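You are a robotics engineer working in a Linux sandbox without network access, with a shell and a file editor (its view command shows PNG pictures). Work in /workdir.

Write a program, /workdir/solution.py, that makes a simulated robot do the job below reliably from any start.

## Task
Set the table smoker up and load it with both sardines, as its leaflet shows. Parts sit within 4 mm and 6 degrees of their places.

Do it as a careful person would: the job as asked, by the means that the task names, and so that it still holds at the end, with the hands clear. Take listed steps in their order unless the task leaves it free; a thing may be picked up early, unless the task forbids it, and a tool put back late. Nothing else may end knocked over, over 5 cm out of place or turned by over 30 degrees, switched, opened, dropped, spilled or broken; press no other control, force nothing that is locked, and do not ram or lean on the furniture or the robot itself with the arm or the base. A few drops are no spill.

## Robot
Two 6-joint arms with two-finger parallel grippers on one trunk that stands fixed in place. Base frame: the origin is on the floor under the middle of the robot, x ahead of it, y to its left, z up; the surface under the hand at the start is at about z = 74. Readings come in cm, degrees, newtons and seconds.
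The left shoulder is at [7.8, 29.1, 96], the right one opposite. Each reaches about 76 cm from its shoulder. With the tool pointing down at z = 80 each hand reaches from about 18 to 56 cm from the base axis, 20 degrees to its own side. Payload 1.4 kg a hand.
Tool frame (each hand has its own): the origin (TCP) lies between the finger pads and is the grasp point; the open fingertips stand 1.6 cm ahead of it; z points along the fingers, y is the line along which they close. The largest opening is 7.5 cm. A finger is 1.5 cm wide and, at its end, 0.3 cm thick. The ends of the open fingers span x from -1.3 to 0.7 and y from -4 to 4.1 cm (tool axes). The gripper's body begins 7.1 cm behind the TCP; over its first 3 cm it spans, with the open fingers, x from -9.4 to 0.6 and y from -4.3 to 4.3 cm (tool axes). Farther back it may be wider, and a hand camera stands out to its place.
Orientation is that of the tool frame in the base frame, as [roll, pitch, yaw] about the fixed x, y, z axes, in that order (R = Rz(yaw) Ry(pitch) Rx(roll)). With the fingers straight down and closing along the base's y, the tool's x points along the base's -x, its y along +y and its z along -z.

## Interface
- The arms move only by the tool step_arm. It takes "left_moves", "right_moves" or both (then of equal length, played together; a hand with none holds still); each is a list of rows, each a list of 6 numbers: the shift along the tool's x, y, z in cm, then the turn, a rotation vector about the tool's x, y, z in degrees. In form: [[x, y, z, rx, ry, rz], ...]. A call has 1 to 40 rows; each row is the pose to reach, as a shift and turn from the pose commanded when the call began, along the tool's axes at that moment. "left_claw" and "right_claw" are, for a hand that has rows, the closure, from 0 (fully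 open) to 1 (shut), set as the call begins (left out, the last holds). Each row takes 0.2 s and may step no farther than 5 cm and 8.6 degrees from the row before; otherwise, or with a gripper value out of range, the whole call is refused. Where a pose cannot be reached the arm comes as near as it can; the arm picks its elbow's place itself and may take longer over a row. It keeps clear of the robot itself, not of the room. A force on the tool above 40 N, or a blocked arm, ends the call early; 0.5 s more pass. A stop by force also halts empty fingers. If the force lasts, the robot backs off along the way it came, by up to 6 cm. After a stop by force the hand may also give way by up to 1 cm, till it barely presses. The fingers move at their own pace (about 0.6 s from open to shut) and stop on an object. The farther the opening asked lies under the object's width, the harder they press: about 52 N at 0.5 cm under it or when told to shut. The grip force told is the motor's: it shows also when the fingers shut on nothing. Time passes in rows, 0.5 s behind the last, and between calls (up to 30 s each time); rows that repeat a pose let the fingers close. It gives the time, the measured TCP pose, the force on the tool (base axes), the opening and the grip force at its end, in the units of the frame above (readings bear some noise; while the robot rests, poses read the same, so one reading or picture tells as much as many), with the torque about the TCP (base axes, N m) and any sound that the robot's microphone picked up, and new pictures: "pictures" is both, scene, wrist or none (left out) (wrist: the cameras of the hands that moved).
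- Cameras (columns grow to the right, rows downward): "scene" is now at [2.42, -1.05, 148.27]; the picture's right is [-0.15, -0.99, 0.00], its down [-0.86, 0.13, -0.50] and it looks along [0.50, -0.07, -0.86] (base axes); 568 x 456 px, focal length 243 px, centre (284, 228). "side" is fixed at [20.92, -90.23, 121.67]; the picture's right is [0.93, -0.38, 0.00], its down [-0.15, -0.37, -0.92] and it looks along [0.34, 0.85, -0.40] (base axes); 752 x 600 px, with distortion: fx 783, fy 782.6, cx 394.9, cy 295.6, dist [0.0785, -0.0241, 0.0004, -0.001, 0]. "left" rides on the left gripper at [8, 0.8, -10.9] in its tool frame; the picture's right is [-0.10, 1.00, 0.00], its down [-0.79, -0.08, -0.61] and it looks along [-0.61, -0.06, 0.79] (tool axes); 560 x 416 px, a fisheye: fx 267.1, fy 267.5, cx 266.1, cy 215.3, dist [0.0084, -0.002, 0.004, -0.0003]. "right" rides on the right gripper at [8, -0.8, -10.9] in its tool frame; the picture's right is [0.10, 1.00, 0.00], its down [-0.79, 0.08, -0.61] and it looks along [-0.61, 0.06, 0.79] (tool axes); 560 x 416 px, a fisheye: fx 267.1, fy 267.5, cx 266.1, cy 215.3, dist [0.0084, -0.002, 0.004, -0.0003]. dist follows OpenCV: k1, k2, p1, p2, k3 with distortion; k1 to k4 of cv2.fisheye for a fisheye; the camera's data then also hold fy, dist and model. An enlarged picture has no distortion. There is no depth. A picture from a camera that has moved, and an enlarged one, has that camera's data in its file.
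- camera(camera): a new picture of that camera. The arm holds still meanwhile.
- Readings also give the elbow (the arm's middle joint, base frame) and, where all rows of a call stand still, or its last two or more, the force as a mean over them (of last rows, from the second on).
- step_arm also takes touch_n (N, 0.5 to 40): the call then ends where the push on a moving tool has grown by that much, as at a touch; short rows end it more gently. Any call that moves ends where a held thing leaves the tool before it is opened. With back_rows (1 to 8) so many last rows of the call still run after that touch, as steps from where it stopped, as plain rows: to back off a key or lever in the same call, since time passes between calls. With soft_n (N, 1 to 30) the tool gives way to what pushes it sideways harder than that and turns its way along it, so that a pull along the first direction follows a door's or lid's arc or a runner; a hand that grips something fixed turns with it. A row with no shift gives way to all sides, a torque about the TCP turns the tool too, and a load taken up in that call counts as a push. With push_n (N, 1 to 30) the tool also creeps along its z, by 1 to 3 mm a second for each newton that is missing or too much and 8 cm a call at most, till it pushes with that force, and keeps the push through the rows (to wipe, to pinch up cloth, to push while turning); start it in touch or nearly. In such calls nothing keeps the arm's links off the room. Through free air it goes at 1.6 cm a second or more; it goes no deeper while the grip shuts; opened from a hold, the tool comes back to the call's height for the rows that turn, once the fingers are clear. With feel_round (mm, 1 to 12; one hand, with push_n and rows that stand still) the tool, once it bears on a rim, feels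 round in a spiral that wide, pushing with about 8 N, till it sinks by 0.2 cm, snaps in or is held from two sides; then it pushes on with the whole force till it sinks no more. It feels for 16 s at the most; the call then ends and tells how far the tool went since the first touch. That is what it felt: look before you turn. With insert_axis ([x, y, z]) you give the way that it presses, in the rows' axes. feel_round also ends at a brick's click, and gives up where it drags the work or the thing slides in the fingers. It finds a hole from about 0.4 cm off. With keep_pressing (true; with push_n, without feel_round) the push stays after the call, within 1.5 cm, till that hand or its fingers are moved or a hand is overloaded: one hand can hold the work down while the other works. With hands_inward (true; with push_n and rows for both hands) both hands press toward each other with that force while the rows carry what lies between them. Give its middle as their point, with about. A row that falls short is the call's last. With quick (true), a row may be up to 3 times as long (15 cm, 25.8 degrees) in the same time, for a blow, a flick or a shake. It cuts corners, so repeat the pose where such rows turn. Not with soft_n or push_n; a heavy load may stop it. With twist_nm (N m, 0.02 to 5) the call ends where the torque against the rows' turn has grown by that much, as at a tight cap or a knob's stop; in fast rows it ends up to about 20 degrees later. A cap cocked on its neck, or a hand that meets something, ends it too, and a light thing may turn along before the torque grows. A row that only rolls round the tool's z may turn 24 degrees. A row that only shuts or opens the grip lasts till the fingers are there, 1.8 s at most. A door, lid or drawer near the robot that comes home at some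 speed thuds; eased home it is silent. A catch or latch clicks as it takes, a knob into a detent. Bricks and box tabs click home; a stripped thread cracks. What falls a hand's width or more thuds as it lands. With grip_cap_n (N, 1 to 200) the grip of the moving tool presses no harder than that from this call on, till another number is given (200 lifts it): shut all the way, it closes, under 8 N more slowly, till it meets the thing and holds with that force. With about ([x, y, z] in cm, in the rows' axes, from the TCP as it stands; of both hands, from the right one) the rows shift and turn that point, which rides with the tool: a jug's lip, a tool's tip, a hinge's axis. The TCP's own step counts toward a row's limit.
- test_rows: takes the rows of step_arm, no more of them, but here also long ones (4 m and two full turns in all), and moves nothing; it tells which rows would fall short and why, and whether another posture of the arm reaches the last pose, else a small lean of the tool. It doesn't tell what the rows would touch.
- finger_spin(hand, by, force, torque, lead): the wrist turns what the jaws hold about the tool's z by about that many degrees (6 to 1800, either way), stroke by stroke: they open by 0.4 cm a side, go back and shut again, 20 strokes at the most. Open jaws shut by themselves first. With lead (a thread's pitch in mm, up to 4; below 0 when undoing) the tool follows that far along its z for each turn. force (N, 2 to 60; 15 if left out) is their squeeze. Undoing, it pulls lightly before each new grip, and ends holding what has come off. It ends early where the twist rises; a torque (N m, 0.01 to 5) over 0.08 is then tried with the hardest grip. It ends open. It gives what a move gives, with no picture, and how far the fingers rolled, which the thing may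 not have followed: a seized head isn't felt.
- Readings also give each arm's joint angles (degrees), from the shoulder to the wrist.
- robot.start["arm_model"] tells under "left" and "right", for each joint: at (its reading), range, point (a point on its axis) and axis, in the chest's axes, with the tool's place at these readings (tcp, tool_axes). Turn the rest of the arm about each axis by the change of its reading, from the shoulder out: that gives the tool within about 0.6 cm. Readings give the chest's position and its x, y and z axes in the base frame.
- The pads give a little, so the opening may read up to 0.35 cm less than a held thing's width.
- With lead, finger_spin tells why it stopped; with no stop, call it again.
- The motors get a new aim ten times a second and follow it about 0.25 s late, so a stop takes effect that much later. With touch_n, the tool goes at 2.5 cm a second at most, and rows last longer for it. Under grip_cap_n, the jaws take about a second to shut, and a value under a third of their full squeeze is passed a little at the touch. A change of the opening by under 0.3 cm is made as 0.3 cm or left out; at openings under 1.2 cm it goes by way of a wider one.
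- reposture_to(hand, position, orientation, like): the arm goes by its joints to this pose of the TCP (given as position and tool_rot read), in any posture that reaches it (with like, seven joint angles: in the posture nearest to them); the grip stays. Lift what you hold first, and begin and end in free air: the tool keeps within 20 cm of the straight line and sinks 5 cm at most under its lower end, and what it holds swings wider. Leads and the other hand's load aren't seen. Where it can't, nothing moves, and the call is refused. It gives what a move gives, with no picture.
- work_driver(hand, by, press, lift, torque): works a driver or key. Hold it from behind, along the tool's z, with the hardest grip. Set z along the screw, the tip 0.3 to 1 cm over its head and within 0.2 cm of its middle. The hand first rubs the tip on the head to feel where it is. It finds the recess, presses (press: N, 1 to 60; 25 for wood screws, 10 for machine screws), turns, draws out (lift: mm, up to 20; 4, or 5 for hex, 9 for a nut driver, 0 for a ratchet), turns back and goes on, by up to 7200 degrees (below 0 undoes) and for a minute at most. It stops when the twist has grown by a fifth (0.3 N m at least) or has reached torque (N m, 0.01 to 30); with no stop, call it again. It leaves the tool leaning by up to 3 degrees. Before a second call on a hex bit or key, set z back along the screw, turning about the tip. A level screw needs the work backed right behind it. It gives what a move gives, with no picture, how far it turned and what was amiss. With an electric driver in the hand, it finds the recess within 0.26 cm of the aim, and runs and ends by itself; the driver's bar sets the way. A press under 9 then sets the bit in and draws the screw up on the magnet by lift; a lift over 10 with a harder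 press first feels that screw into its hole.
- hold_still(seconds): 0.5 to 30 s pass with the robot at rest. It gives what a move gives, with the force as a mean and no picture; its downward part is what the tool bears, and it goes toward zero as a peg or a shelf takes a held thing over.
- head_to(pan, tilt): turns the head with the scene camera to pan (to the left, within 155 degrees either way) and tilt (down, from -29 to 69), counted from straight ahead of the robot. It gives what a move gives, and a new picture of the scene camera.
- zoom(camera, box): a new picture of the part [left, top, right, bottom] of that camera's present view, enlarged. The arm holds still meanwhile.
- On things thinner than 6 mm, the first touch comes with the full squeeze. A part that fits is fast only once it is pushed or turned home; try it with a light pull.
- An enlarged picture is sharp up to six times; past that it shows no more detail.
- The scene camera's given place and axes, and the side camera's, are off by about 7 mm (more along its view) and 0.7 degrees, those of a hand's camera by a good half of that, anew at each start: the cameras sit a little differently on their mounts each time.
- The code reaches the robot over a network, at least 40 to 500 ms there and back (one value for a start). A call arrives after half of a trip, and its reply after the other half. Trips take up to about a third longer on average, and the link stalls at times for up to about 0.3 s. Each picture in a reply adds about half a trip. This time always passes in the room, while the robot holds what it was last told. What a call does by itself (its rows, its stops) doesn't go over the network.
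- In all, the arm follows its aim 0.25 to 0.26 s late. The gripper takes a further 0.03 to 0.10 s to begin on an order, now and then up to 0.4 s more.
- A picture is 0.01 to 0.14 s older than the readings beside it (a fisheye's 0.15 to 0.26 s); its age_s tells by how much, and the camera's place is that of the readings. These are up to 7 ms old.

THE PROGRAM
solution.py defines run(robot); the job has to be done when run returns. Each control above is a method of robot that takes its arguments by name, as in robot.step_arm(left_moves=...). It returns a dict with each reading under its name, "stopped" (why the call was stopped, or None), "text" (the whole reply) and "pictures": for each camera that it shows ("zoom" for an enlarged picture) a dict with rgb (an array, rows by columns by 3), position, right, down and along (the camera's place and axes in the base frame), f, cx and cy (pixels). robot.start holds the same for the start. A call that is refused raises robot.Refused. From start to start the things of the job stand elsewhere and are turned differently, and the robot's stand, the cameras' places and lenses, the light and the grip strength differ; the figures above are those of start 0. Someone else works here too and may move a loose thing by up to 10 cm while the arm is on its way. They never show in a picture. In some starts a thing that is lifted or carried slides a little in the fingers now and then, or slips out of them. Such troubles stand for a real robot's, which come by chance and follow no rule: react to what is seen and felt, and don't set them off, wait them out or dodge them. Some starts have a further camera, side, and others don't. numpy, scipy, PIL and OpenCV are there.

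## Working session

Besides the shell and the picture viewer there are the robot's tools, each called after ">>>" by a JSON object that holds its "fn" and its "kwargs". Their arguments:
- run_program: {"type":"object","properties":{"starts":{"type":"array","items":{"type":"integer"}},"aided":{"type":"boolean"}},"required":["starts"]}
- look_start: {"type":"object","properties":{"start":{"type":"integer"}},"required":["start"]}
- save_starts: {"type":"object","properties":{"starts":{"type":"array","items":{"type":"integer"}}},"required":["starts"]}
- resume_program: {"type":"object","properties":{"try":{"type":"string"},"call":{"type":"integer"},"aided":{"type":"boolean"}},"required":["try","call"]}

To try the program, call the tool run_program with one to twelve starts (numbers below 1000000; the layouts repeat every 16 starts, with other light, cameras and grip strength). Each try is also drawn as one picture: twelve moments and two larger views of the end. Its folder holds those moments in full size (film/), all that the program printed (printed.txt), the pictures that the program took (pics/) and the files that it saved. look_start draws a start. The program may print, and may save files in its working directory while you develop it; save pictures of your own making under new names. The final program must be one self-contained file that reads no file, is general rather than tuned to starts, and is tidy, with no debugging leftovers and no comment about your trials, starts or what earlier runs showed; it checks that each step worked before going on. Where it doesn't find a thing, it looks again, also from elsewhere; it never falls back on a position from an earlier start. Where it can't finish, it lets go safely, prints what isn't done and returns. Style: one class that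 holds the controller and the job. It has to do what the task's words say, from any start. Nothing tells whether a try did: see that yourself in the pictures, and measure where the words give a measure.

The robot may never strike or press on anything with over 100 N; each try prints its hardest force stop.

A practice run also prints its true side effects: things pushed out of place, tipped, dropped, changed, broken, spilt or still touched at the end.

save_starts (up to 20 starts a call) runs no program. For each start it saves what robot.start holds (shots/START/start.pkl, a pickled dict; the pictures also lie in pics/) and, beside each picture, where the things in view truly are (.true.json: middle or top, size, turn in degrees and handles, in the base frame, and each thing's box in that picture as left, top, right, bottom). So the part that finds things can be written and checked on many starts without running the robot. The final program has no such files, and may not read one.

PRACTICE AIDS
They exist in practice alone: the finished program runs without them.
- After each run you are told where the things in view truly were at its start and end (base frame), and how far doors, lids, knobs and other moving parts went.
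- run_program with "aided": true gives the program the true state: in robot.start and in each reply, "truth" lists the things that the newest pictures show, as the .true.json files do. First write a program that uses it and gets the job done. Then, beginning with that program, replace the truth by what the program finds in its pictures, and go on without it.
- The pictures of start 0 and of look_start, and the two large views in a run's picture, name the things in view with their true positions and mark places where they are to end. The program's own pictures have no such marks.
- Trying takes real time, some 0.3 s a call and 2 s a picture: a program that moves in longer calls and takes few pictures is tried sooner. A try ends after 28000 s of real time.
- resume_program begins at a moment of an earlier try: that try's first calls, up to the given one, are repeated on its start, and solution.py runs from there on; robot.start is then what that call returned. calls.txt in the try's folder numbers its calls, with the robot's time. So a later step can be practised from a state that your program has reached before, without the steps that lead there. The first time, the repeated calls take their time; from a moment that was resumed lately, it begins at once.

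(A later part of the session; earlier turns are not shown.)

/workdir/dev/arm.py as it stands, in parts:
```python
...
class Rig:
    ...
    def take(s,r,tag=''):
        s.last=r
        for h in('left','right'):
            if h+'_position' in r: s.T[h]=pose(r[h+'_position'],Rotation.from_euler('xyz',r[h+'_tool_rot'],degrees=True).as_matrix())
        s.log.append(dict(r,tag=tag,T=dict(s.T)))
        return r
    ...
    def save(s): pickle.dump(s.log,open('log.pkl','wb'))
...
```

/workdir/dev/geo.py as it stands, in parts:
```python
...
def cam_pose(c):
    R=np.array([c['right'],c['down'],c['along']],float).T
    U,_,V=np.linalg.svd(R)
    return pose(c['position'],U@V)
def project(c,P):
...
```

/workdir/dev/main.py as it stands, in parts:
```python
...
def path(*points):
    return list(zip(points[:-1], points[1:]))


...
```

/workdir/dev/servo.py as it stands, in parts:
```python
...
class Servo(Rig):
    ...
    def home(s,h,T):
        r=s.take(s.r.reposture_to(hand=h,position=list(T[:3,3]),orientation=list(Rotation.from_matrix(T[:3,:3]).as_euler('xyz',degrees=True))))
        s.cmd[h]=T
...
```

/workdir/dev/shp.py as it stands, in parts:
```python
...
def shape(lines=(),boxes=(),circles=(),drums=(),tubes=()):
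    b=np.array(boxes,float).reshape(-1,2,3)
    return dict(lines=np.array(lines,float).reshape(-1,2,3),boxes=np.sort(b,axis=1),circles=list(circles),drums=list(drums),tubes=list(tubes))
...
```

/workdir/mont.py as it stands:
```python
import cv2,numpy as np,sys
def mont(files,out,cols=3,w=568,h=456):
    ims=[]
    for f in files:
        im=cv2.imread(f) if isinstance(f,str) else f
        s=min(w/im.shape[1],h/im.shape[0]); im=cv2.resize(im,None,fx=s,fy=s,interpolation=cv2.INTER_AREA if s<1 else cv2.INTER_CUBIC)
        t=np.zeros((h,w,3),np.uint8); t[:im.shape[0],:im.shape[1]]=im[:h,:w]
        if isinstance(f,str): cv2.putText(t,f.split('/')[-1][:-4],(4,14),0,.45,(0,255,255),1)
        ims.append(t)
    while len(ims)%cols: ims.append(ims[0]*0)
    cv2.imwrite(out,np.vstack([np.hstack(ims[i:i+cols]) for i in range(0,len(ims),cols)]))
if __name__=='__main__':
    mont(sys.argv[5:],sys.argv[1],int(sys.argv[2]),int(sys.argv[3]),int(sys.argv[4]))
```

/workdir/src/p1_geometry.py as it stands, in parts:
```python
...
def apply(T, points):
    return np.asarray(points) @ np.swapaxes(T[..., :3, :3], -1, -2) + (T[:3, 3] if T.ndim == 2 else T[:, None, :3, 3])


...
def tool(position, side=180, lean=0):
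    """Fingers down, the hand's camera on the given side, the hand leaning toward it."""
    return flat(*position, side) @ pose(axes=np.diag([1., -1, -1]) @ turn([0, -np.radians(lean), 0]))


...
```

```bash
cd /workdir; cat > solution.py <<'E'
import sys; sys.path.insert(0,'/workdir/dev')
from servo import *
def run(robot):
    g=Servo(robot)
    g.home('left',tool((28,38,97),180))
    g.home('right',tool((28,-38,97),180))
    r=g.take(robot.head_to(pan=0,tilt=56),'scene'); c=r['pictures']['scene']; tr=r['truth']
    def box(P):
        u=project(c,apply(inv(cam_pose(c)),P)); h,w=c['rgb'].shape[:2]
        return [int(v) for v in np.r_[np.maximum(u.min(0),0),np.minimum(u.max(0)+1,(w,h))]]
    for y0,y1 in((-8,46),(-48,8)):
        r=g.take(robot.zoom(camera='scene',box=box([(x,y,74) for x in(19,74) for y in(y0,y1)])),'over'); print(r['pictures']['zoom']['rgb'].shape,r['pictures']['zoom']['f'])
    for t in tr:
        if any(k in t['name'] for k in('smoke','burner','cup','plate','wire','tray')) and 'leaf' not in t['name']:
            s=t['size'][0]/2+3
            g.take(robot.zoom(camera='scene',box=box(np.array(t['centre'])+[(x,y,z) for x in(-s,s) for y in(-s,s) for z in(-t['size'][2]/2,t['size'][2]/2)])),t['name'])
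    print([(t['name'],t['centre'],t['size'],t['yaw']) for t in tr if 'leaf' in t['name'] or 'stand' in t['name']])
    g.save()
E
```

```text
(no output)
```

>>> {"fn": "run_program", "kwargs": {"starts": [16,17,18,19,20,21,22,23,24,25,26,27], "aided": true}}

```text
start 16: the program ran to its end; ended at 7 s after 12 calls; force stops 0; side effects: none; picture: runs/007_start16/film.png
truly, at the start (base frame, cm): smoker stand middle [54.5, -3.8, 77.7], turned 105.0 degrees; spirit burner middle [42.4, -20.0, 75.8], turned -109.0 degrees; smoke pan middle [58.3, 24.1, 77.9], turned -1.0 degrees; wood chip cup middle [30.6, -17.7, 75.0], turned -75.0 degrees; drip plate middle [55.8, -34.2, 75.7], turned -70.0 degrees; wire rack middle [38.6, -34.7, 75.5], turned 91.0 degrees; sardine middle [34.7, -3.1, 75.2], turned -87.0 degrees; sardine middle [40.3, -2.8, 75.2], turned -87.0 degrees; smoker lid middle [36.7, 19.3, 75.9], turned -96.0 degrees; sardine tray middle [37.5, -3.0, 74.4], turned -87.0 degrees
truly, at the end (base frame, cm): smoker stand middle [54.5, -3.8, 77.7], turned 105.0 degrees; spirit burner middle [42.4, -20.0, 75.8], turned -109.0 degrees; smoke pan middle [58.3, 24.1, 77.9], turned -1.0 degrees; wood chip cup middle [30.6, -17.7, 75.0], turned -75.0 degrees; drip plate middle [55.8, -34.2, 75.7], turned -70.0 degrees; wire rack middle [38.6, -34.7, 75.5], turned 91.0 degrees; sardine middle [34.7, -3.1, 75.2], turned -87.0 degrees; sardine middle [40.3, -2.8, 75.2], turned -87.0 degrees; smoker lid middle [36.7, 19.3, 75.9], turned -96.0 degrees; wall clamp middle [37.4, -53.3, 76.5], turned 0.0 degrees; end wall middle [42.2, -54.0, 78.5], turned -90.0 degrees; long wall middle [47.0, -58.5, 78.5], turned -90.0 degrees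; wall clamp middle [37.4, -63.7, 76.5], turned 0.0 degrees; end wall middle [42.2, -63.0, 78.5], turned -90.0 degrees; draining rack middle [44.6, -58.5, 75.0], turned -90.0 degrees; long wall middle [51.8, -58.5, 78.5], turned -90.0 degrees
(456, 568, 3) 742.7
(456, 568, 3) 717.3
[('smoker stand', [54.5, -3.8, 77.7], [19.6, 12.8, 7.4], 105.0)]

start 17: the program ran to its end; ended at 6 s after 12 calls; force stops 0; side effects: none; picture: runs/007_start17/film.png
truly, at the start (base frame, cm): smoker stand middle [51.6, 5.2, 77.7], turned -83.0 degrees; spirit burner middle [38.2, -6.0, 75.8], turned -178.0 degrees; smoke pan middle [47.6, 28.9, 77.9], turned -88.0 degrees; wood chip cup middle [30.9, -6.2, 75.0], turned -163.0 degrees; drip plate middle [57.3, -21.0, 75.7], turned 109.0 degrees; wire rack middle [39.1, -19.8, 75.5], turned -176.0 degrees; sardine middle [27.9, 9.9, 75.2], turned -86.0 degrees; sardine middle [33.5, 10.3, 75.2], turned -86.0 degrees; smoker lid middle [28.1, 34.5, 75.9], turned -85.0 degrees; sardine tray middle [30.7, 10.1, 74.4], turned -86.0 degrees; wall clamp middle [32.4, -38.3, 76.5], turned 0.0 degrees; end wall middle [37.2, -39.0, 78.5], turned -90.0 degrees; long wall middle [42.0, -43.5, 78.5], turned -90.0 degrees
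truly, at the end (base frame, cm): smoker stand middle [51.6, 5.2, 77.7], turned -83.0 degrees; spirit burner middle [38.2, -6.0, 75.8], turned -178.0 degrees; smoke pan middle [47.6, 28.9, 77.9], turned -88.0 degrees; wood chip cup middle [30.9, -6.2, 75.0], turned -163.0 degrees; drip plate middle [57.3, -21.0, 75.7], turned 109.0 degrees; wire rack middle [39.1, -19.8, 75.5], turned -176.0 degrees; sardine middle [27.9, 9.9, 75.2], turned -86.0 degrees; sardine middle [33.5, 10.3, 75.2], turned -86.0 degrees; smoker lid middle [28.1, 34.5, 75.9], turned -85.0 degrees; wall clamp middle [32.4, -38.3, 76.5], turned 0.0 degrees; end wall middle [37.2, -39.0, 78.5], turned -90.0 degrees; wall clamp middle [32.4, -48.7, 76.5], turned 0.0 degrees; end wall middle [37.2, -48.0, 78.5], turned -90.0 degrees; long wall middle [42.0, -43.5, 78.5], turned -90.0 degrees; draining rack middle [39.6, -43.5, 75.0], turned -90.0 degrees; long wall middle [46.8, -43.5, 78.5], turned -90.0 degrees
(456, 568, 3) 740.5
(456, 568, 3) 712.2
[('smoker stand', [51.6, 5.2, 77.7], [19.6, 12.8, 7.4], -83.0)]

start 18: the program ran to its end; ended at 6 s after 12 calls; force stops 0; side effects: none; picture: runs/007_start18/film.png
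truly, at the start (base frame, cm): smoker stand middle [50.1, -5.3, 77.7], turned 116.0 degrees; spirit burner middle [35.4, -12.3, 75.8], turned -86.0 degrees; smoke pan middle [45.0, 23.3, 77.9], turned -99.0 degrees; wood chip cup middle [27.3, -11.8, 75.0], turned -71.0 degrees; drip plate middle [52.0, -28.1, 75.7], turned -163.0 degrees; wire rack middle [31.6, -31.2, 75.5], turned -115.0 degrees; sardine middle [26.3, 1.8, 75.2], turned -90.0 degrees; sardine middle [31.9, 1.8, 75.2], turned -90.0 degrees; smoker lid middle [28.2, 21.9, 75.9], turned -84.0 degrees; sardine tray middle [29.1, 1.8, 74.4], turned -90.0 degrees
truly, at the end (base frame, cm): smoker stand middle [50.1, -5.3, 77.7], turned 116.0 degrees; spirit burner middle [35.4, -12.3, 75.8], turned -86.0 degrees; smoke pan middle [45.0, 23.3, 77.9], turned -99.0 degrees; wood chip cup middle [27.3, -11.8, 75.0], turned -71.0 degrees; drip plate middle [52.0, -28.1, 75.7], turned -163.0 degrees; wire rack middle [31.6, -31.2, 75.5], turned -115.0 degrees; sardine middle [26.3, 1.8, 75.2], turned -90.0 degrees; sardine middle [31.9, 1.8, 75.2], turned -90.0 degrees; smoker lid middle [28.2, 21.9, 75.9], turned -84.0 degrees; wall clamp middle [32.4, -48.3, 76.5], turned 0.0 degrees; end wall middle [37.2, -49.0, 78.5], turned -90.0 degrees; long wall middle [42.0, -53.5, 78.5], turned -90.0 degrees; end wall middle [37.2, -58.0, 78.5], turned -90.0 degrees; wall clamp middle [32.4, -58.7, 76.5], turned 0.0 degrees; draining rack middle [39.6, -53.5, 75.0], turned -90.0 degrees; long wall middle [46.8, -53.5, 78.5], turned -90.0 degrees
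(456, 568, 3) 741.8
(456, 568, 3) 715.4
[('smoker stand', [50.1, -5.3, 77.7], [19.6, 12.8, 7.4], 116.0)]

start 19: the program ran to its end; ended at 5 s after 12 calls; force stops 0; side effects: none; picture: runs/007_start19/film.png
truly, at the start (base frame, cm): smoker stand middle [47.2, 4.9, 77.7], turned -94.0 degrees; spirit burner middle [48.2, -11.0, 75.8], turned 172.0 degrees; smoke pan middle [52.1, 30.2, 77.9], turned 82.0 degrees; wood chip cup middle [57.3, -15.6, 75.0], turned 163.0 degrees; drip plate middle [40.2, -23.9, 75.7], turned 94.0 degrees; wire rack middle [26.2, -21.5, 75.5], turned -98.0 degrees; sardine middle [28.1, -1.2, 75.2], turned -100.0 degrees; sardine middle [33.6, -2.2, 75.2], turned -100.0 degrees; smoker lid middle [34.4, 29.5, 75.9], turned 73.0 degrees; sardine tray middle [30.9, -1.7, 74.4], turned -100.0 degrees; wall clamp middle [32.4, -43.3, 76.5], turned 0.0 degrees; end wall middle [37.2, -44.0, 78.5], turned -90.0 degrees
truly, at the end (base frame, cm): smoker stand middle [47.2, 4.9, 77.7], turned -94.0 degrees; spirit burner middle [48.2, -11.0, 75.8], turned 172.0 degrees; smoke pan middle [52.1, 30.2, 77.9], turned 82.0 degrees; wood chip cup middle [57.3, -15.6, 75.0], turned 163.0 degrees; drip plate middle [40.2, -23.9, 75.7], turned 94.0 degrees; wire rack middle [26.2, -21.5, 75.5], turned -98.0 degrees; sardine middle [28.1, -1.2, 75.2], turned -100.0 degrees; sardine middle [33.6, -2.2, 75.2], turned -100.0 degrees; smoker lid middle [34.4, 29.5, 75.9], turned 73.0 degrees; wall clamp middle [32.4, -43.3, 76.5], turned 0.0 degrees; end wall middle [37.2, -44.0, 78.5], turned -90.0 degrees; long wall middle [42.0, -48.5, 78.5], turned -90.0 degrees; end wall middle [37.2, -53.0, 78.5], turned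 -90.0 degrees; wall clamp middle [32.4, -53.7, 76.5], turned 0.0 degrees; draining rack middle [39.6, -48.5, 75.0], turned -90.0 degrees; long wall middle [46.8, -48.5, 78.5], turned -90.0 degrees
(456, 568, 3) 745.4
(456, 568, 3) 714.9
[('smoker stand', [47.2, 4.9, 77.7], [19.6, 12.8, 7.4], -94.0)]

start 20: the program ran to its end; ended at 5 s after 12 calls; force stops 0; side effects: none; picture: runs/007_start20/film.png
truly, at the start (base frame, cm): smoker stand middle [55.1, 2.7, 77.7], turned 179.0 degrees; spirit burner middle [46.9, -9.7, 75.8], turned -128.0 degrees; smoke pan middle [56.1, 24.7, 77.9], turned -89.0 degrees; wood chip cup middle [31.5, -12.7, 75.0], turned 39.0 degrees; drip plate middle [60.3, -26.1, 75.7], turned -94.0 degrees; wire rack middle [33.8, -30.1, 75.5], turned -100.0 degrees; sardine middle [30.8, 1.1, 75.2], turned -86.0 degrees; sardine middle [36.4, 1.6, 75.2], turned -86.0 degrees; smoker lid middle [40.0, 21.9, 75.9], turned -92.0 degrees; wall clamp middle [37.4, -48.3, 76.5], turned 0.0 degrees; end wall middle [42.2, -49.0, 78.5], turned -90.0 degrees; wall clamp middle [37.4, -58.7, 76.5], turned 0.0 degrees; sardine tray middle [33.6, 1.4, 74.4], turned -86.0 degrees; end wall middle [42.2, -58.0, 78.5], turned -90.0 degrees; long wall middle [47.0, -53.5, 78.5], turned -90.0 degrees; draining rack middle [44.6, -53.5, 75.0], turned -90.0 degrees
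truly, at the end (base frame, cm): smoker stand middle [55.1, 2.7, 77.7], turned 179.0 degrees; spirit burner middle [46.9, -9.7, 75.8], turned -128.0 degrees; smoke pan middle [56.1, 24.7, 77.9], turned -89.0 degrees; wood chip cup middle [31.5, -12.7, 75.0], turned 39.0 degrees; drip plate middle [60.3, -26.1, 75.7], turned -94.0 degrees; wire rack middle [33.8, -30.1, 75.5], turned -100.0 degrees; sardine middle [30.8, 1.1, 75.2], turned -86.0 degrees; sardine middle [36.4, 1.6, 75.2], turned -86.0 degrees; smoker lid middle [40.0, 21.9, 75.9], turned -92.0 degrees; wall clamp middle [37.4, -48.3, 76.5], turned 0.0 degrees; end wall middle [42.2, -49.0, 78.5], turned -90.0 degrees; wall clamp middle [37.4, -58.7, 76.5], turned 0.0 degrees; end wall middle [42.2, -58.0, 78.5], turned -90.0 degrees; long wall middle [47.0, -53.5, 78.5], turned -90.0 degrees; draining rack middle [44.6, -53.5, 75.0], turned -90.0 degrees; long wall middle [51.8, -53.5, 78.5], turned -90.0 degrees
(456, 568, 3) 744.4
(456, 568, 3) 717.1
[('smoker stand', [55.1, 2.7, 77.7], [19.6, 12.8, 7.4], 179.0)]

start 21: the program ran to its end; ended at 7 s after 12 calls; force stops 0; side effects: none; picture: runs/007_start21/film.png
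truly, at the start (base frame, cm): smoker stand middle [52.0, 5.3, 77.7], turned -82.0 degrees; spirit burner middle [37.8, -9.2, 75.8], turned 150.0 degrees; smoke pan middle [48.9, 29.2, 77.9], turned -88.0 degrees; wood chip cup middle [26.2, -4.3, 75.0], turned -155.0 degrees; drip plate middle [50.3, -24.8, 75.7], turned -22.0 degrees; wire rack middle [30.3, -25.1, 75.5], turned -5.0 degrees; sardine middle [30.1, 8.7, 75.2], turned -92.0 degrees; sardine middle [35.7, 8.6, 75.2], turned -92.0 degrees; smoker lid middle [29.2, 28.1, 75.9], turned -88.0 degrees; sardine tray middle [32.9, 8.7, 74.4], turned -92.0 degrees; wall clamp middle [32.4, -43.3, 76.5], turned 0.0 degrees; end wall middle [37.2, -44.0, 78.5], turned -90.0 degrees; long wall middle [42.0, -48.5, 78.5], turned -90.0 degrees; table smoker leaflet middle [74.6, -1.8, 87.3], turned -93.0 degrees
truly, at the end (base frame, cm): smoker stand middle [52.0, 5.3, 77.7], turned -82.0 degrees; spirit burner middle [37.8, -9.2, 75.8], turned 150.0 degrees; smoke pan middle [48.9, 29.2, 77.9], turned -88.0 degrees; wood chip cup middle [26.2, -4.3, 75.0], turned -155.0 degrees; drip plate middle [50.3, -24.8, 75.7], turned -22.0 degrees; wire rack middle [30.3, -25.1, 75.5], turned -5.0 degrees; sardine middle [30.1, 8.7, 75.2], turned -92.0 degrees; sardine middle [35.7, 8.6, 75.2], turned -92.0 degrees; smoker lid middle [29.2, 28.1, 75.9], turned -88.0 degrees; wall clamp middle [32.4, -43.3, 76.5], turned 0.0 degrees; end wall middle [37.2, -44.0, 78.5], turned -90.0 degrees; long wall middle [42.0, -48.5, 78.5], turned -90.0 degrees; wall clamp middle [32.4, -53.7, 76.5], turned 0.0 degrees; end wall middle [37.2, -53.0, 78.5], turned -90.0 degrees; draining rack middle [39.6, -48.5, 75.0], turned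 -90.0 degrees; long wall middle [46.8, -48.5, 78.5], turned -90.0 degrees
(456, 568, 3) 739.0
(456, 568, 3) 717.5
[('smoker stand', [52.0, 5.3, 77.7], [19.6, 12.8, 7.4], -82.0)]

start 22: the program ran to its end; ended at 8 s after 12 calls; force stops 0; side effects: none; picture: runs/007_start22/film.png
truly, at the start (base frame, cm): smoker stand middle [53.9, 6.4, 77.7], turned -98.0 degrees; spirit burner middle [38.7, -7.0, 75.8], turned -95.0 degrees; smoke pan middle [56.7, 30.1, 77.9], turned -78.0 degrees; wood chip cup middle [29.2, -7.0, 75.0], turned -117.0 degrees; drip plate middle [54.6, -24.3, 75.7], turned 42.0 degrees; wire rack middle [35.5, -24.5, 75.5], turned -84.0 degrees; sardine middle [31.8, 8.2, 75.2], turned -85.0 degrees; sardine middle [37.4, 8.7, 75.2], turned -85.0 degrees; smoker lid middle [34.0, 30.2, 75.9], turned 90.0 degrees; sardine tray middle [34.6, 8.5, 74.4], turned -85.0 degrees; wall clamp middle [37.4, -43.3, 76.5], turned 0.0 degrees; end wall middle [42.2, -44.0, 78.5], turned -90.0 degrees
truly, at the end (base frame, cm): smoker stand middle [53.9, 6.4, 77.7], turned -98.0 degrees; spirit burner middle [38.7, -7.0, 75.8], turned -95.0 degrees; smoke pan middle [56.7, 30.1, 77.9], turned -78.0 degrees; wood chip cup middle [29.2, -7.0, 75.0], turned -117.0 degrees; drip plate middle [54.6, -24.3, 75.7], turned 42.0 degrees; wire rack middle [35.5, -24.5, 75.5], turned -84.0 degrees; sardine middle [31.8, 8.2, 75.2], turned -85.0 degrees; sardine middle [37.4, 8.7, 75.2], turned -85.0 degrees; smoker lid middle [34.0, 30.2, 75.9], turned 90.0 degrees; wall clamp middle [37.4, -43.3, 76.5], turned 0.0 degrees; end wall middle [42.2, -44.0, 78.5], turned -90.0 degrees; wall clamp middle [37.4, -53.7, 76.5],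 turned 0.0 degrees; end wall middle [42.2, -53.0, 78.5], turned -90.0 degrees; long wall middle [47.0, -48.5, 78.5], turned -90.0 degrees; draining rack middle [44.6, -48.5, 75.0], turned -90.0 degrees; long wall middle [51.8, -48.5, 78.5], turned -90.0 degrees
(456, 568, 3) 744.0
(456, 568, 3) 717.7
[('smoker stand', [53.9, 6.4, 77.7], [19.6, 12.8, 7.4], -98.0)]

start 23: the program ran to its end; ended at 7 s after 12 calls; force stops 0; side effects: none; picture: runs/007_start23/film.png
truly, at the start (base frame, cm): smoker stand middle [58.2, -7.9, 77.7], turned -89.0 degrees; spirit burner middle [52.6, -24.5, 75.8], turned -10.0 degrees; smoke pan middle [54.3, 14.2, 77.9], turned 174.0 degrees; wood chip cup middle [42.0, -16.6, 75.0], turned -67.0 degrees; drip plate middle [55.5, -38.6, 75.7], turned -3.0 degrees; wire rack middle [34.9, -32.2, 75.5], turned -107.0 degrees; sardine middle [35.4, -3.7, 75.2], turned -85.0 degrees; sardine middle [40.9, -3.3, 75.2], turned -85.0 degrees; smoker lid middle [35.4, 17.7, 75.9], turned -91.0 degrees; sardine tray middle [38.2, -3.5, 74.4], turned -85.0 degrees; wall clamp middle [37.4, -53.3, 76.5], turned 0.0 degrees; end wall middle [42.2, -54.0, 78.5], turned -90.0 degrees; long wall middle [47.0, -58.5, 78.5], turned -90.0 degrees
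truly, at the end (base frame, cm): smoker stand middle [58.2, -7.9, 77.7], turned -89.0 degrees; spirit burner middle [52.6, -24.5, 75.8], turned -10.0 degrees; smoke pan middle [54.3, 14.2, 77.9], turned 174.0 degrees; wood chip cup middle [42.0, -16.6, 75.0], turned -67.0 degrees; drip plate middle [55.5, -38.6, 75.7], turned -3.0 degrees; wire rack middle [34.9, -32.2, 75.5], turned -107.0 degrees; sardine middle [35.4, -3.7, 75.2], turned -85.0 degrees; sardine middle [40.9, -3.3, 75.2], turned -85.0 degrees; smoker lid middle [35.4, 17.7, 75.9], turned -91.0 degrees; wall clamp middle [37.4, -53.3, 76.5], turned 0.0 degrees; end wall middle [42.2, -54.0, 78.5], turned -90.0 degrees; long wall middle [47.0, -58.5, 78.5], turned -90.0 degrees; wall clamp middle [37.4, -63.7, 76.5], turned 0.0 degrees; end wall middle [42.2, -63.0, 78.5], turned -90.0 degrees; draining rack middle [44.6, -58.5, 75.0], turned -90.0 degrees; long wall middle [51.8, -58.5, 78.5], turned -90.0 degrees
(456, 568, 3) 745.7
(456, 568, 3) 716.4
[('smoker stand', [58.2, -7.9, 77.7], [19.6, 12.8, 7.4], -89.0)]

start 24: the program ran to its end; ended at 6 s after 12 calls; force stops 0; side effects: none; picture: runs/007_start24/film.png
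truly, at the start (base frame, cm): smoker stand middle [50.9, 3.8, 77.7], turned -94.0 degrees; spirit burner middle [35.7, -9.0, 75.8], turned -126.0 degrees; smoke pan middle [53.0, 26.9, 77.9], turned -93.0 degrees; wood chip cup middle [51.7, -12.7, 75.0], turned -82.0 degrees; drip plate middle [52.2, -23.5, 75.7], turned 6.0 degrees; wire rack middle [31.2, -26.6, 75.5], turned -120.0 degrees; sardine middle [29.1, 6.3, 75.2], turned -91.0 degrees; sardine middle [34.7, 6.2, 75.2], turned -91.0 degrees; smoker lid middle [36.8, 27.3, 75.9], turned -90.0 degrees; sardine tray middle [31.9, 6.2, 74.4], turned -91.0 degrees; wall clamp middle [32.4, -43.3, 76.5], turned 0.0 degrees
truly, at the end (base frame, cm): smoker stand middle [50.9, 3.8, 77.7], turned -94.0 degrees; spirit burner middle [35.7, -9.0, 75.8], turned -126.0 degrees; smoke pan middle [53.0, 26.9, 77.9], turned -93.0 degrees; wood chip cup middle [51.7, -12.7, 75.0], turned -82.0 degrees; drip plate middle [52.2, -23.5, 75.7], turned 6.0 degrees; wire rack middle [31.2, -26.6, 75.5], turned -120.0 degrees; sardine middle [29.1, 6.3, 75.2], turned -91.0 degrees; sardine middle [34.7, 6.2, 75.2], turned -91.0 degrees; smoker lid middle [36.8, 27.3, 75.9], turned -90.0 degrees; wall clamp middle [32.4, -43.3, 76.5], turned 0.0 degrees; end wall middle [37.2, -44.0, 78.5], turned -90.0 degrees; long wall middle [42.0, -48.5, 78.5], turned -90.0 degrees; wall clamp middle [32.4, -53.7, 76.5], turned 0.0 degrees; end wall middle [37.2, -53.0, 78.5], turned -90.0 degrees; draining rack middle [39.6, -48.5, 75.0], turned -90.0 degrees; long wall middle [46.8, -48.5, 78.5], turned -90.0 degrees
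(456, 568, 3) 740.7
(456, 568, 3) 716.3
[('smoker stand', [50.9, 3.8, 77.7], [19.6, 12.8, 7.4], -94.0)]

start 25: the program ran to its end; ended at 4 s after 12 calls; force stops 0; side effects: none; picture: runs/007_start25/film.png
truly, at the start (base frame, cm): smoker stand middle [58.1, 1.2, 77.7], turned 97.0 degrees; spirit burner middle [45.1, -7.8, 75.8], turned -102.0 degrees; smoke pan middle [58.0, 28.6, 77.9], turned -94.0 degrees; wood chip cup middle [36.2, -7.9, 75.0], turned 71.0 degrees; drip plate middle [59.9, -22.4, 75.7], turned -3.0 degrees; wire rack middle [42.8, -24.7, 75.5], turned -85.0 degrees; sardine middle [37.6, 5.9, 75.2], turned -84.0 degrees; sardine middle [43.2, 6.4, 75.2], turned -84.0 degrees; smoker lid middle [39.8, 29.5, 75.9], turned -173.0 degrees; wall clamp middle [42.4, -43.3, 76.5], turned 0.0 degrees; wall clamp middle [42.4, -53.7, 76.5], turned 0.0 degrees; end wall middle [47.2, -44.0, 78.5], turned -90.0 degrees; end wall middle [47.2, -53.0, 78.5], turned -90.0 degrees; sardine tray middle [40.4, 6.2, 74.4], turned -84.0 degrees; long wall middle [52.0, -48.5, 78.5], turned -90.0 degrees; draining rack middle [49.6, -48.5, 75.0], turned -90.0 degrees
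truly, at the end (base frame, cm): smoker stand middle [58.1, 1.2, 77.7], turned 97.0 degrees; spirit burner middle [45.1, -7.8, 75.8], turned -102.0 degrees; smoke pan middle [58.0, 28.6, 77.9], turned -94.0 degrees; wood chip cup middle [36.2, -7.9, 75.0], turned 71.0 degrees; drip plate middle [59.9, -22.4, 75.7], turned -3.0 degrees; wire rack middle [42.8, -24.7, 75.5], turned -85.0 degrees; sardine middle [37.6, 5.9, 75.2], turned -84.0 degrees; sardine middle [43.2, 6.4, 75.2], turned -84.0 degrees; smoker lid middle [39.8, 29.5, 75.9], turned -173.0 degrees; wall clamp middle [42.4, -43.3, 76.5], turned 0.0 degrees; end wall middle [47.2, -44.0, 78.5], turned -90.0 degrees; wall clamp middle [42.4, -53.7, 76.5], turned 0.0 degrees; end wall middle [47.2, -53.0, 78.5], turned -90.0 degrees; long wall middle [52.0, -48.5, 78.5], turned -90.0 degrees; draining rack middle [49.6, -48.5, 75.0], turned -90.0 degrees; long wall middle [56.8, -48.5, 78.5], turned -90.0 degrees
(456, 568, 3) 742.3
(456, 568, 3) 716.2
[('smoker stand', [58.1, 1.2, 77.7], [19.6, 12.8, 7.4], 97.0)]

start 26: the program ran to its end; ended at 7 s after 12 calls; force stops 0; side effects: none; picture: runs/007_start26/film.png
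truly, at the start (base frame, cm): smoker stand middle [59.7, -6.7, 77.7], turned -91.0 degrees; spirit burner middle [46.1, -17.8, 75.8], turned -91.0 degrees; smoke pan middle [59.8, 18.3, 77.9], turned -78.0 degrees; wood chip cup middle [37.5, -17.5, 75.0], turned -79.0 degrees; drip plate middle [57.5, -34.7, 75.7], turned -44.0 degrees; wire rack middle [38.7, -30.8, 75.5], turned -88.0 degrees; sardine middle [36.4, -2.8, 75.2], turned -95.0 degrees; sardine middle [42.0, -3.3, 75.2], turned -95.0 degrees; smoker lid middle [41.8, 17.8, 75.9], turned -104.0 degrees; sardine tray middle [39.2, -3.1, 74.4], turned -95.0 degrees
truly, at the end (base frame, cm): smoker stand middle [59.7, -6.7, 77.7], turned -91.0 degrees; spirit burner middle [46.1, -17.8, 75.8], turned -91.0 degrees; smoke pan middle [59.8, 18.3, 77.9], turned -78.0 degrees; wood chip cup middle [37.5, -17.5, 75.0], turned -79.0 degrees; drip plate middle [57.5, -34.7, 75.7], turned -44.0 degrees; wire rack middle [38.7, -30.8, 75.5], turned -88.0 degrees; sardine middle [36.4, -2.8, 75.2], turned -95.0 degrees; sardine middle [42.0, -3.3, 75.2], turned -95.0 degrees; smoker lid middle [41.8, 17.8, 75.9], turned -104.0 degrees; wall clamp middle [42.4, -53.3, 76.5], turned 0.0 degrees; end wall middle [47.2, -54.0, 78.5], turned -90.0 degrees; wall clamp middle [42.4, -63.7, 76.5], turned 0.0 degrees; long wall middle [52.0, -58.5, 78.5], turned -90.0 degrees; end wall middle [47.2, -63.0, 78.5], turned -90.0 degrees; draining rack middle [49.6, -58.5, 75.0], turned -90.0 degrees; long wall middle [56.8, -58.5, 78.5], turned -90.0 degrees
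(456, 568, 3) 744.2
(456, 568, 3) 714.1
[('smoker stand', [59.7, -6.7, 77.7], [19.6, 12.8, 7.4], -91.0)]

start 27: the program ran to its end; ended at 8 s after 12 calls; force stops 0; side effects: none; picture: runs/007_start27/film.png
truly, at the start (base frame, cm): smoker stand middle [62.3, -0.5, 77.7], turned -87.0 degrees; spirit burner middle [46.4, -11.7, 75.8], turned -91.0 degrees; smoke pan middle [54.7, 23.9, 77.9], turned -93.0 degrees; wood chip cup middle [37.2, -12.9, 75.0], turned -75.0 degrees; drip plate middle [61.6, -24.4, 75.7], turned -89.0 degrees; wire rack middle [39.7, -28.8, 75.5], turned -82.0 degrees; sardine middle [42.1, 1.9, 75.2], turned -84.0 degrees; sardine middle [47.6, 2.4, 75.2], turned -84.0 degrees; smoker lid middle [38.5, 22.5, 75.9], turned -83.0 degrees; sardine tray middle [44.8, 2.2, 74.4], turned -84.0 degrees; wall clamp middle [42.4, -48.3, 76.5], turned 0.0 degrees; end wall middle [47.2, -49.0, 78.5], turned -90.0 degrees
truly, at the end (base frame, cm): smoker stand middle [62.3, -0.5, 77.7], turned -87.0 degrees; spirit burner middle [46.4, -11.7, 75.8], turned -91.0 degrees; smoke pan middle [54.7, 23.9, 77.9], turned -93.0 degrees; wood chip cup middle [37.2, -12.9, 75.0], turned -75.0 degrees; drip plate middle [61.6, -24.4, 75.7], turned -89.0 degrees; wire rack middle [39.7, -28.8, 75.5], turned -82.0 degrees; sardine middle [42.1, 1.9, 75.2], turned -84.0 degrees; sardine middle [47.6, 2.4, 75.2], turned -84.0 degrees; smoker lid middle [38.5, 22.5, 75.9], turned -83.0 degrees; wall clamp middle [42.4, -48.3, 76.5], turned 0.0 degrees; end wall middle [47.2, -49.0, 78.5], turned -90.0 degrees; wall clamp middle [42.4, -58.7, 76.5], turned 0.0 degrees; end wall middle [47.2, -58.0, 78.5], turned -90.0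 degrees; long wall middle [52.0, -53.5, 78.5], turned -90.0 degrees; draining rack middle [49.6, -53.5, 75.0], turned -90.0 degrees; long wall middle [56.8, -53.5, 78.5], turned -90.0 degrees
(456, 568, 3) 743.9
(456, 568, 3) 714.7
[('smoker stand', [62.3, -0.5, 77.7], [19.6, 12.8, 7.4], -87.0)]
```

```bash
cd /workdir; ls runs/007_start16/pics | tr '\n' ' '; python3 mont.py v/a.png 4 370 297 runs/007_start{16,19,20,23}/pics/004_zoom.png runs/007_start{17,18,21,22,24,25,26,27}/pics/005_zoom.png
```

```text
000_left.json 000_left.png 000_right.json 000_right.png 000_scene.json 000_scene.png 000_side.json 000_side.png 003_scene.json 003_scene.png 004_zoom.json 004_zoom.png 005_zoom.json 005_zoom.png 006_zoom.json 006_zoom.png 007_zoom.json 007_zoom.png 008_zoom.json 008_zoom.png 009_zoom.json 009_zoom.png 010_zoom.json 010_zoom.png 011_zoom.json 011_zoom.png 012_zoom.json 012_zoom.png 
```

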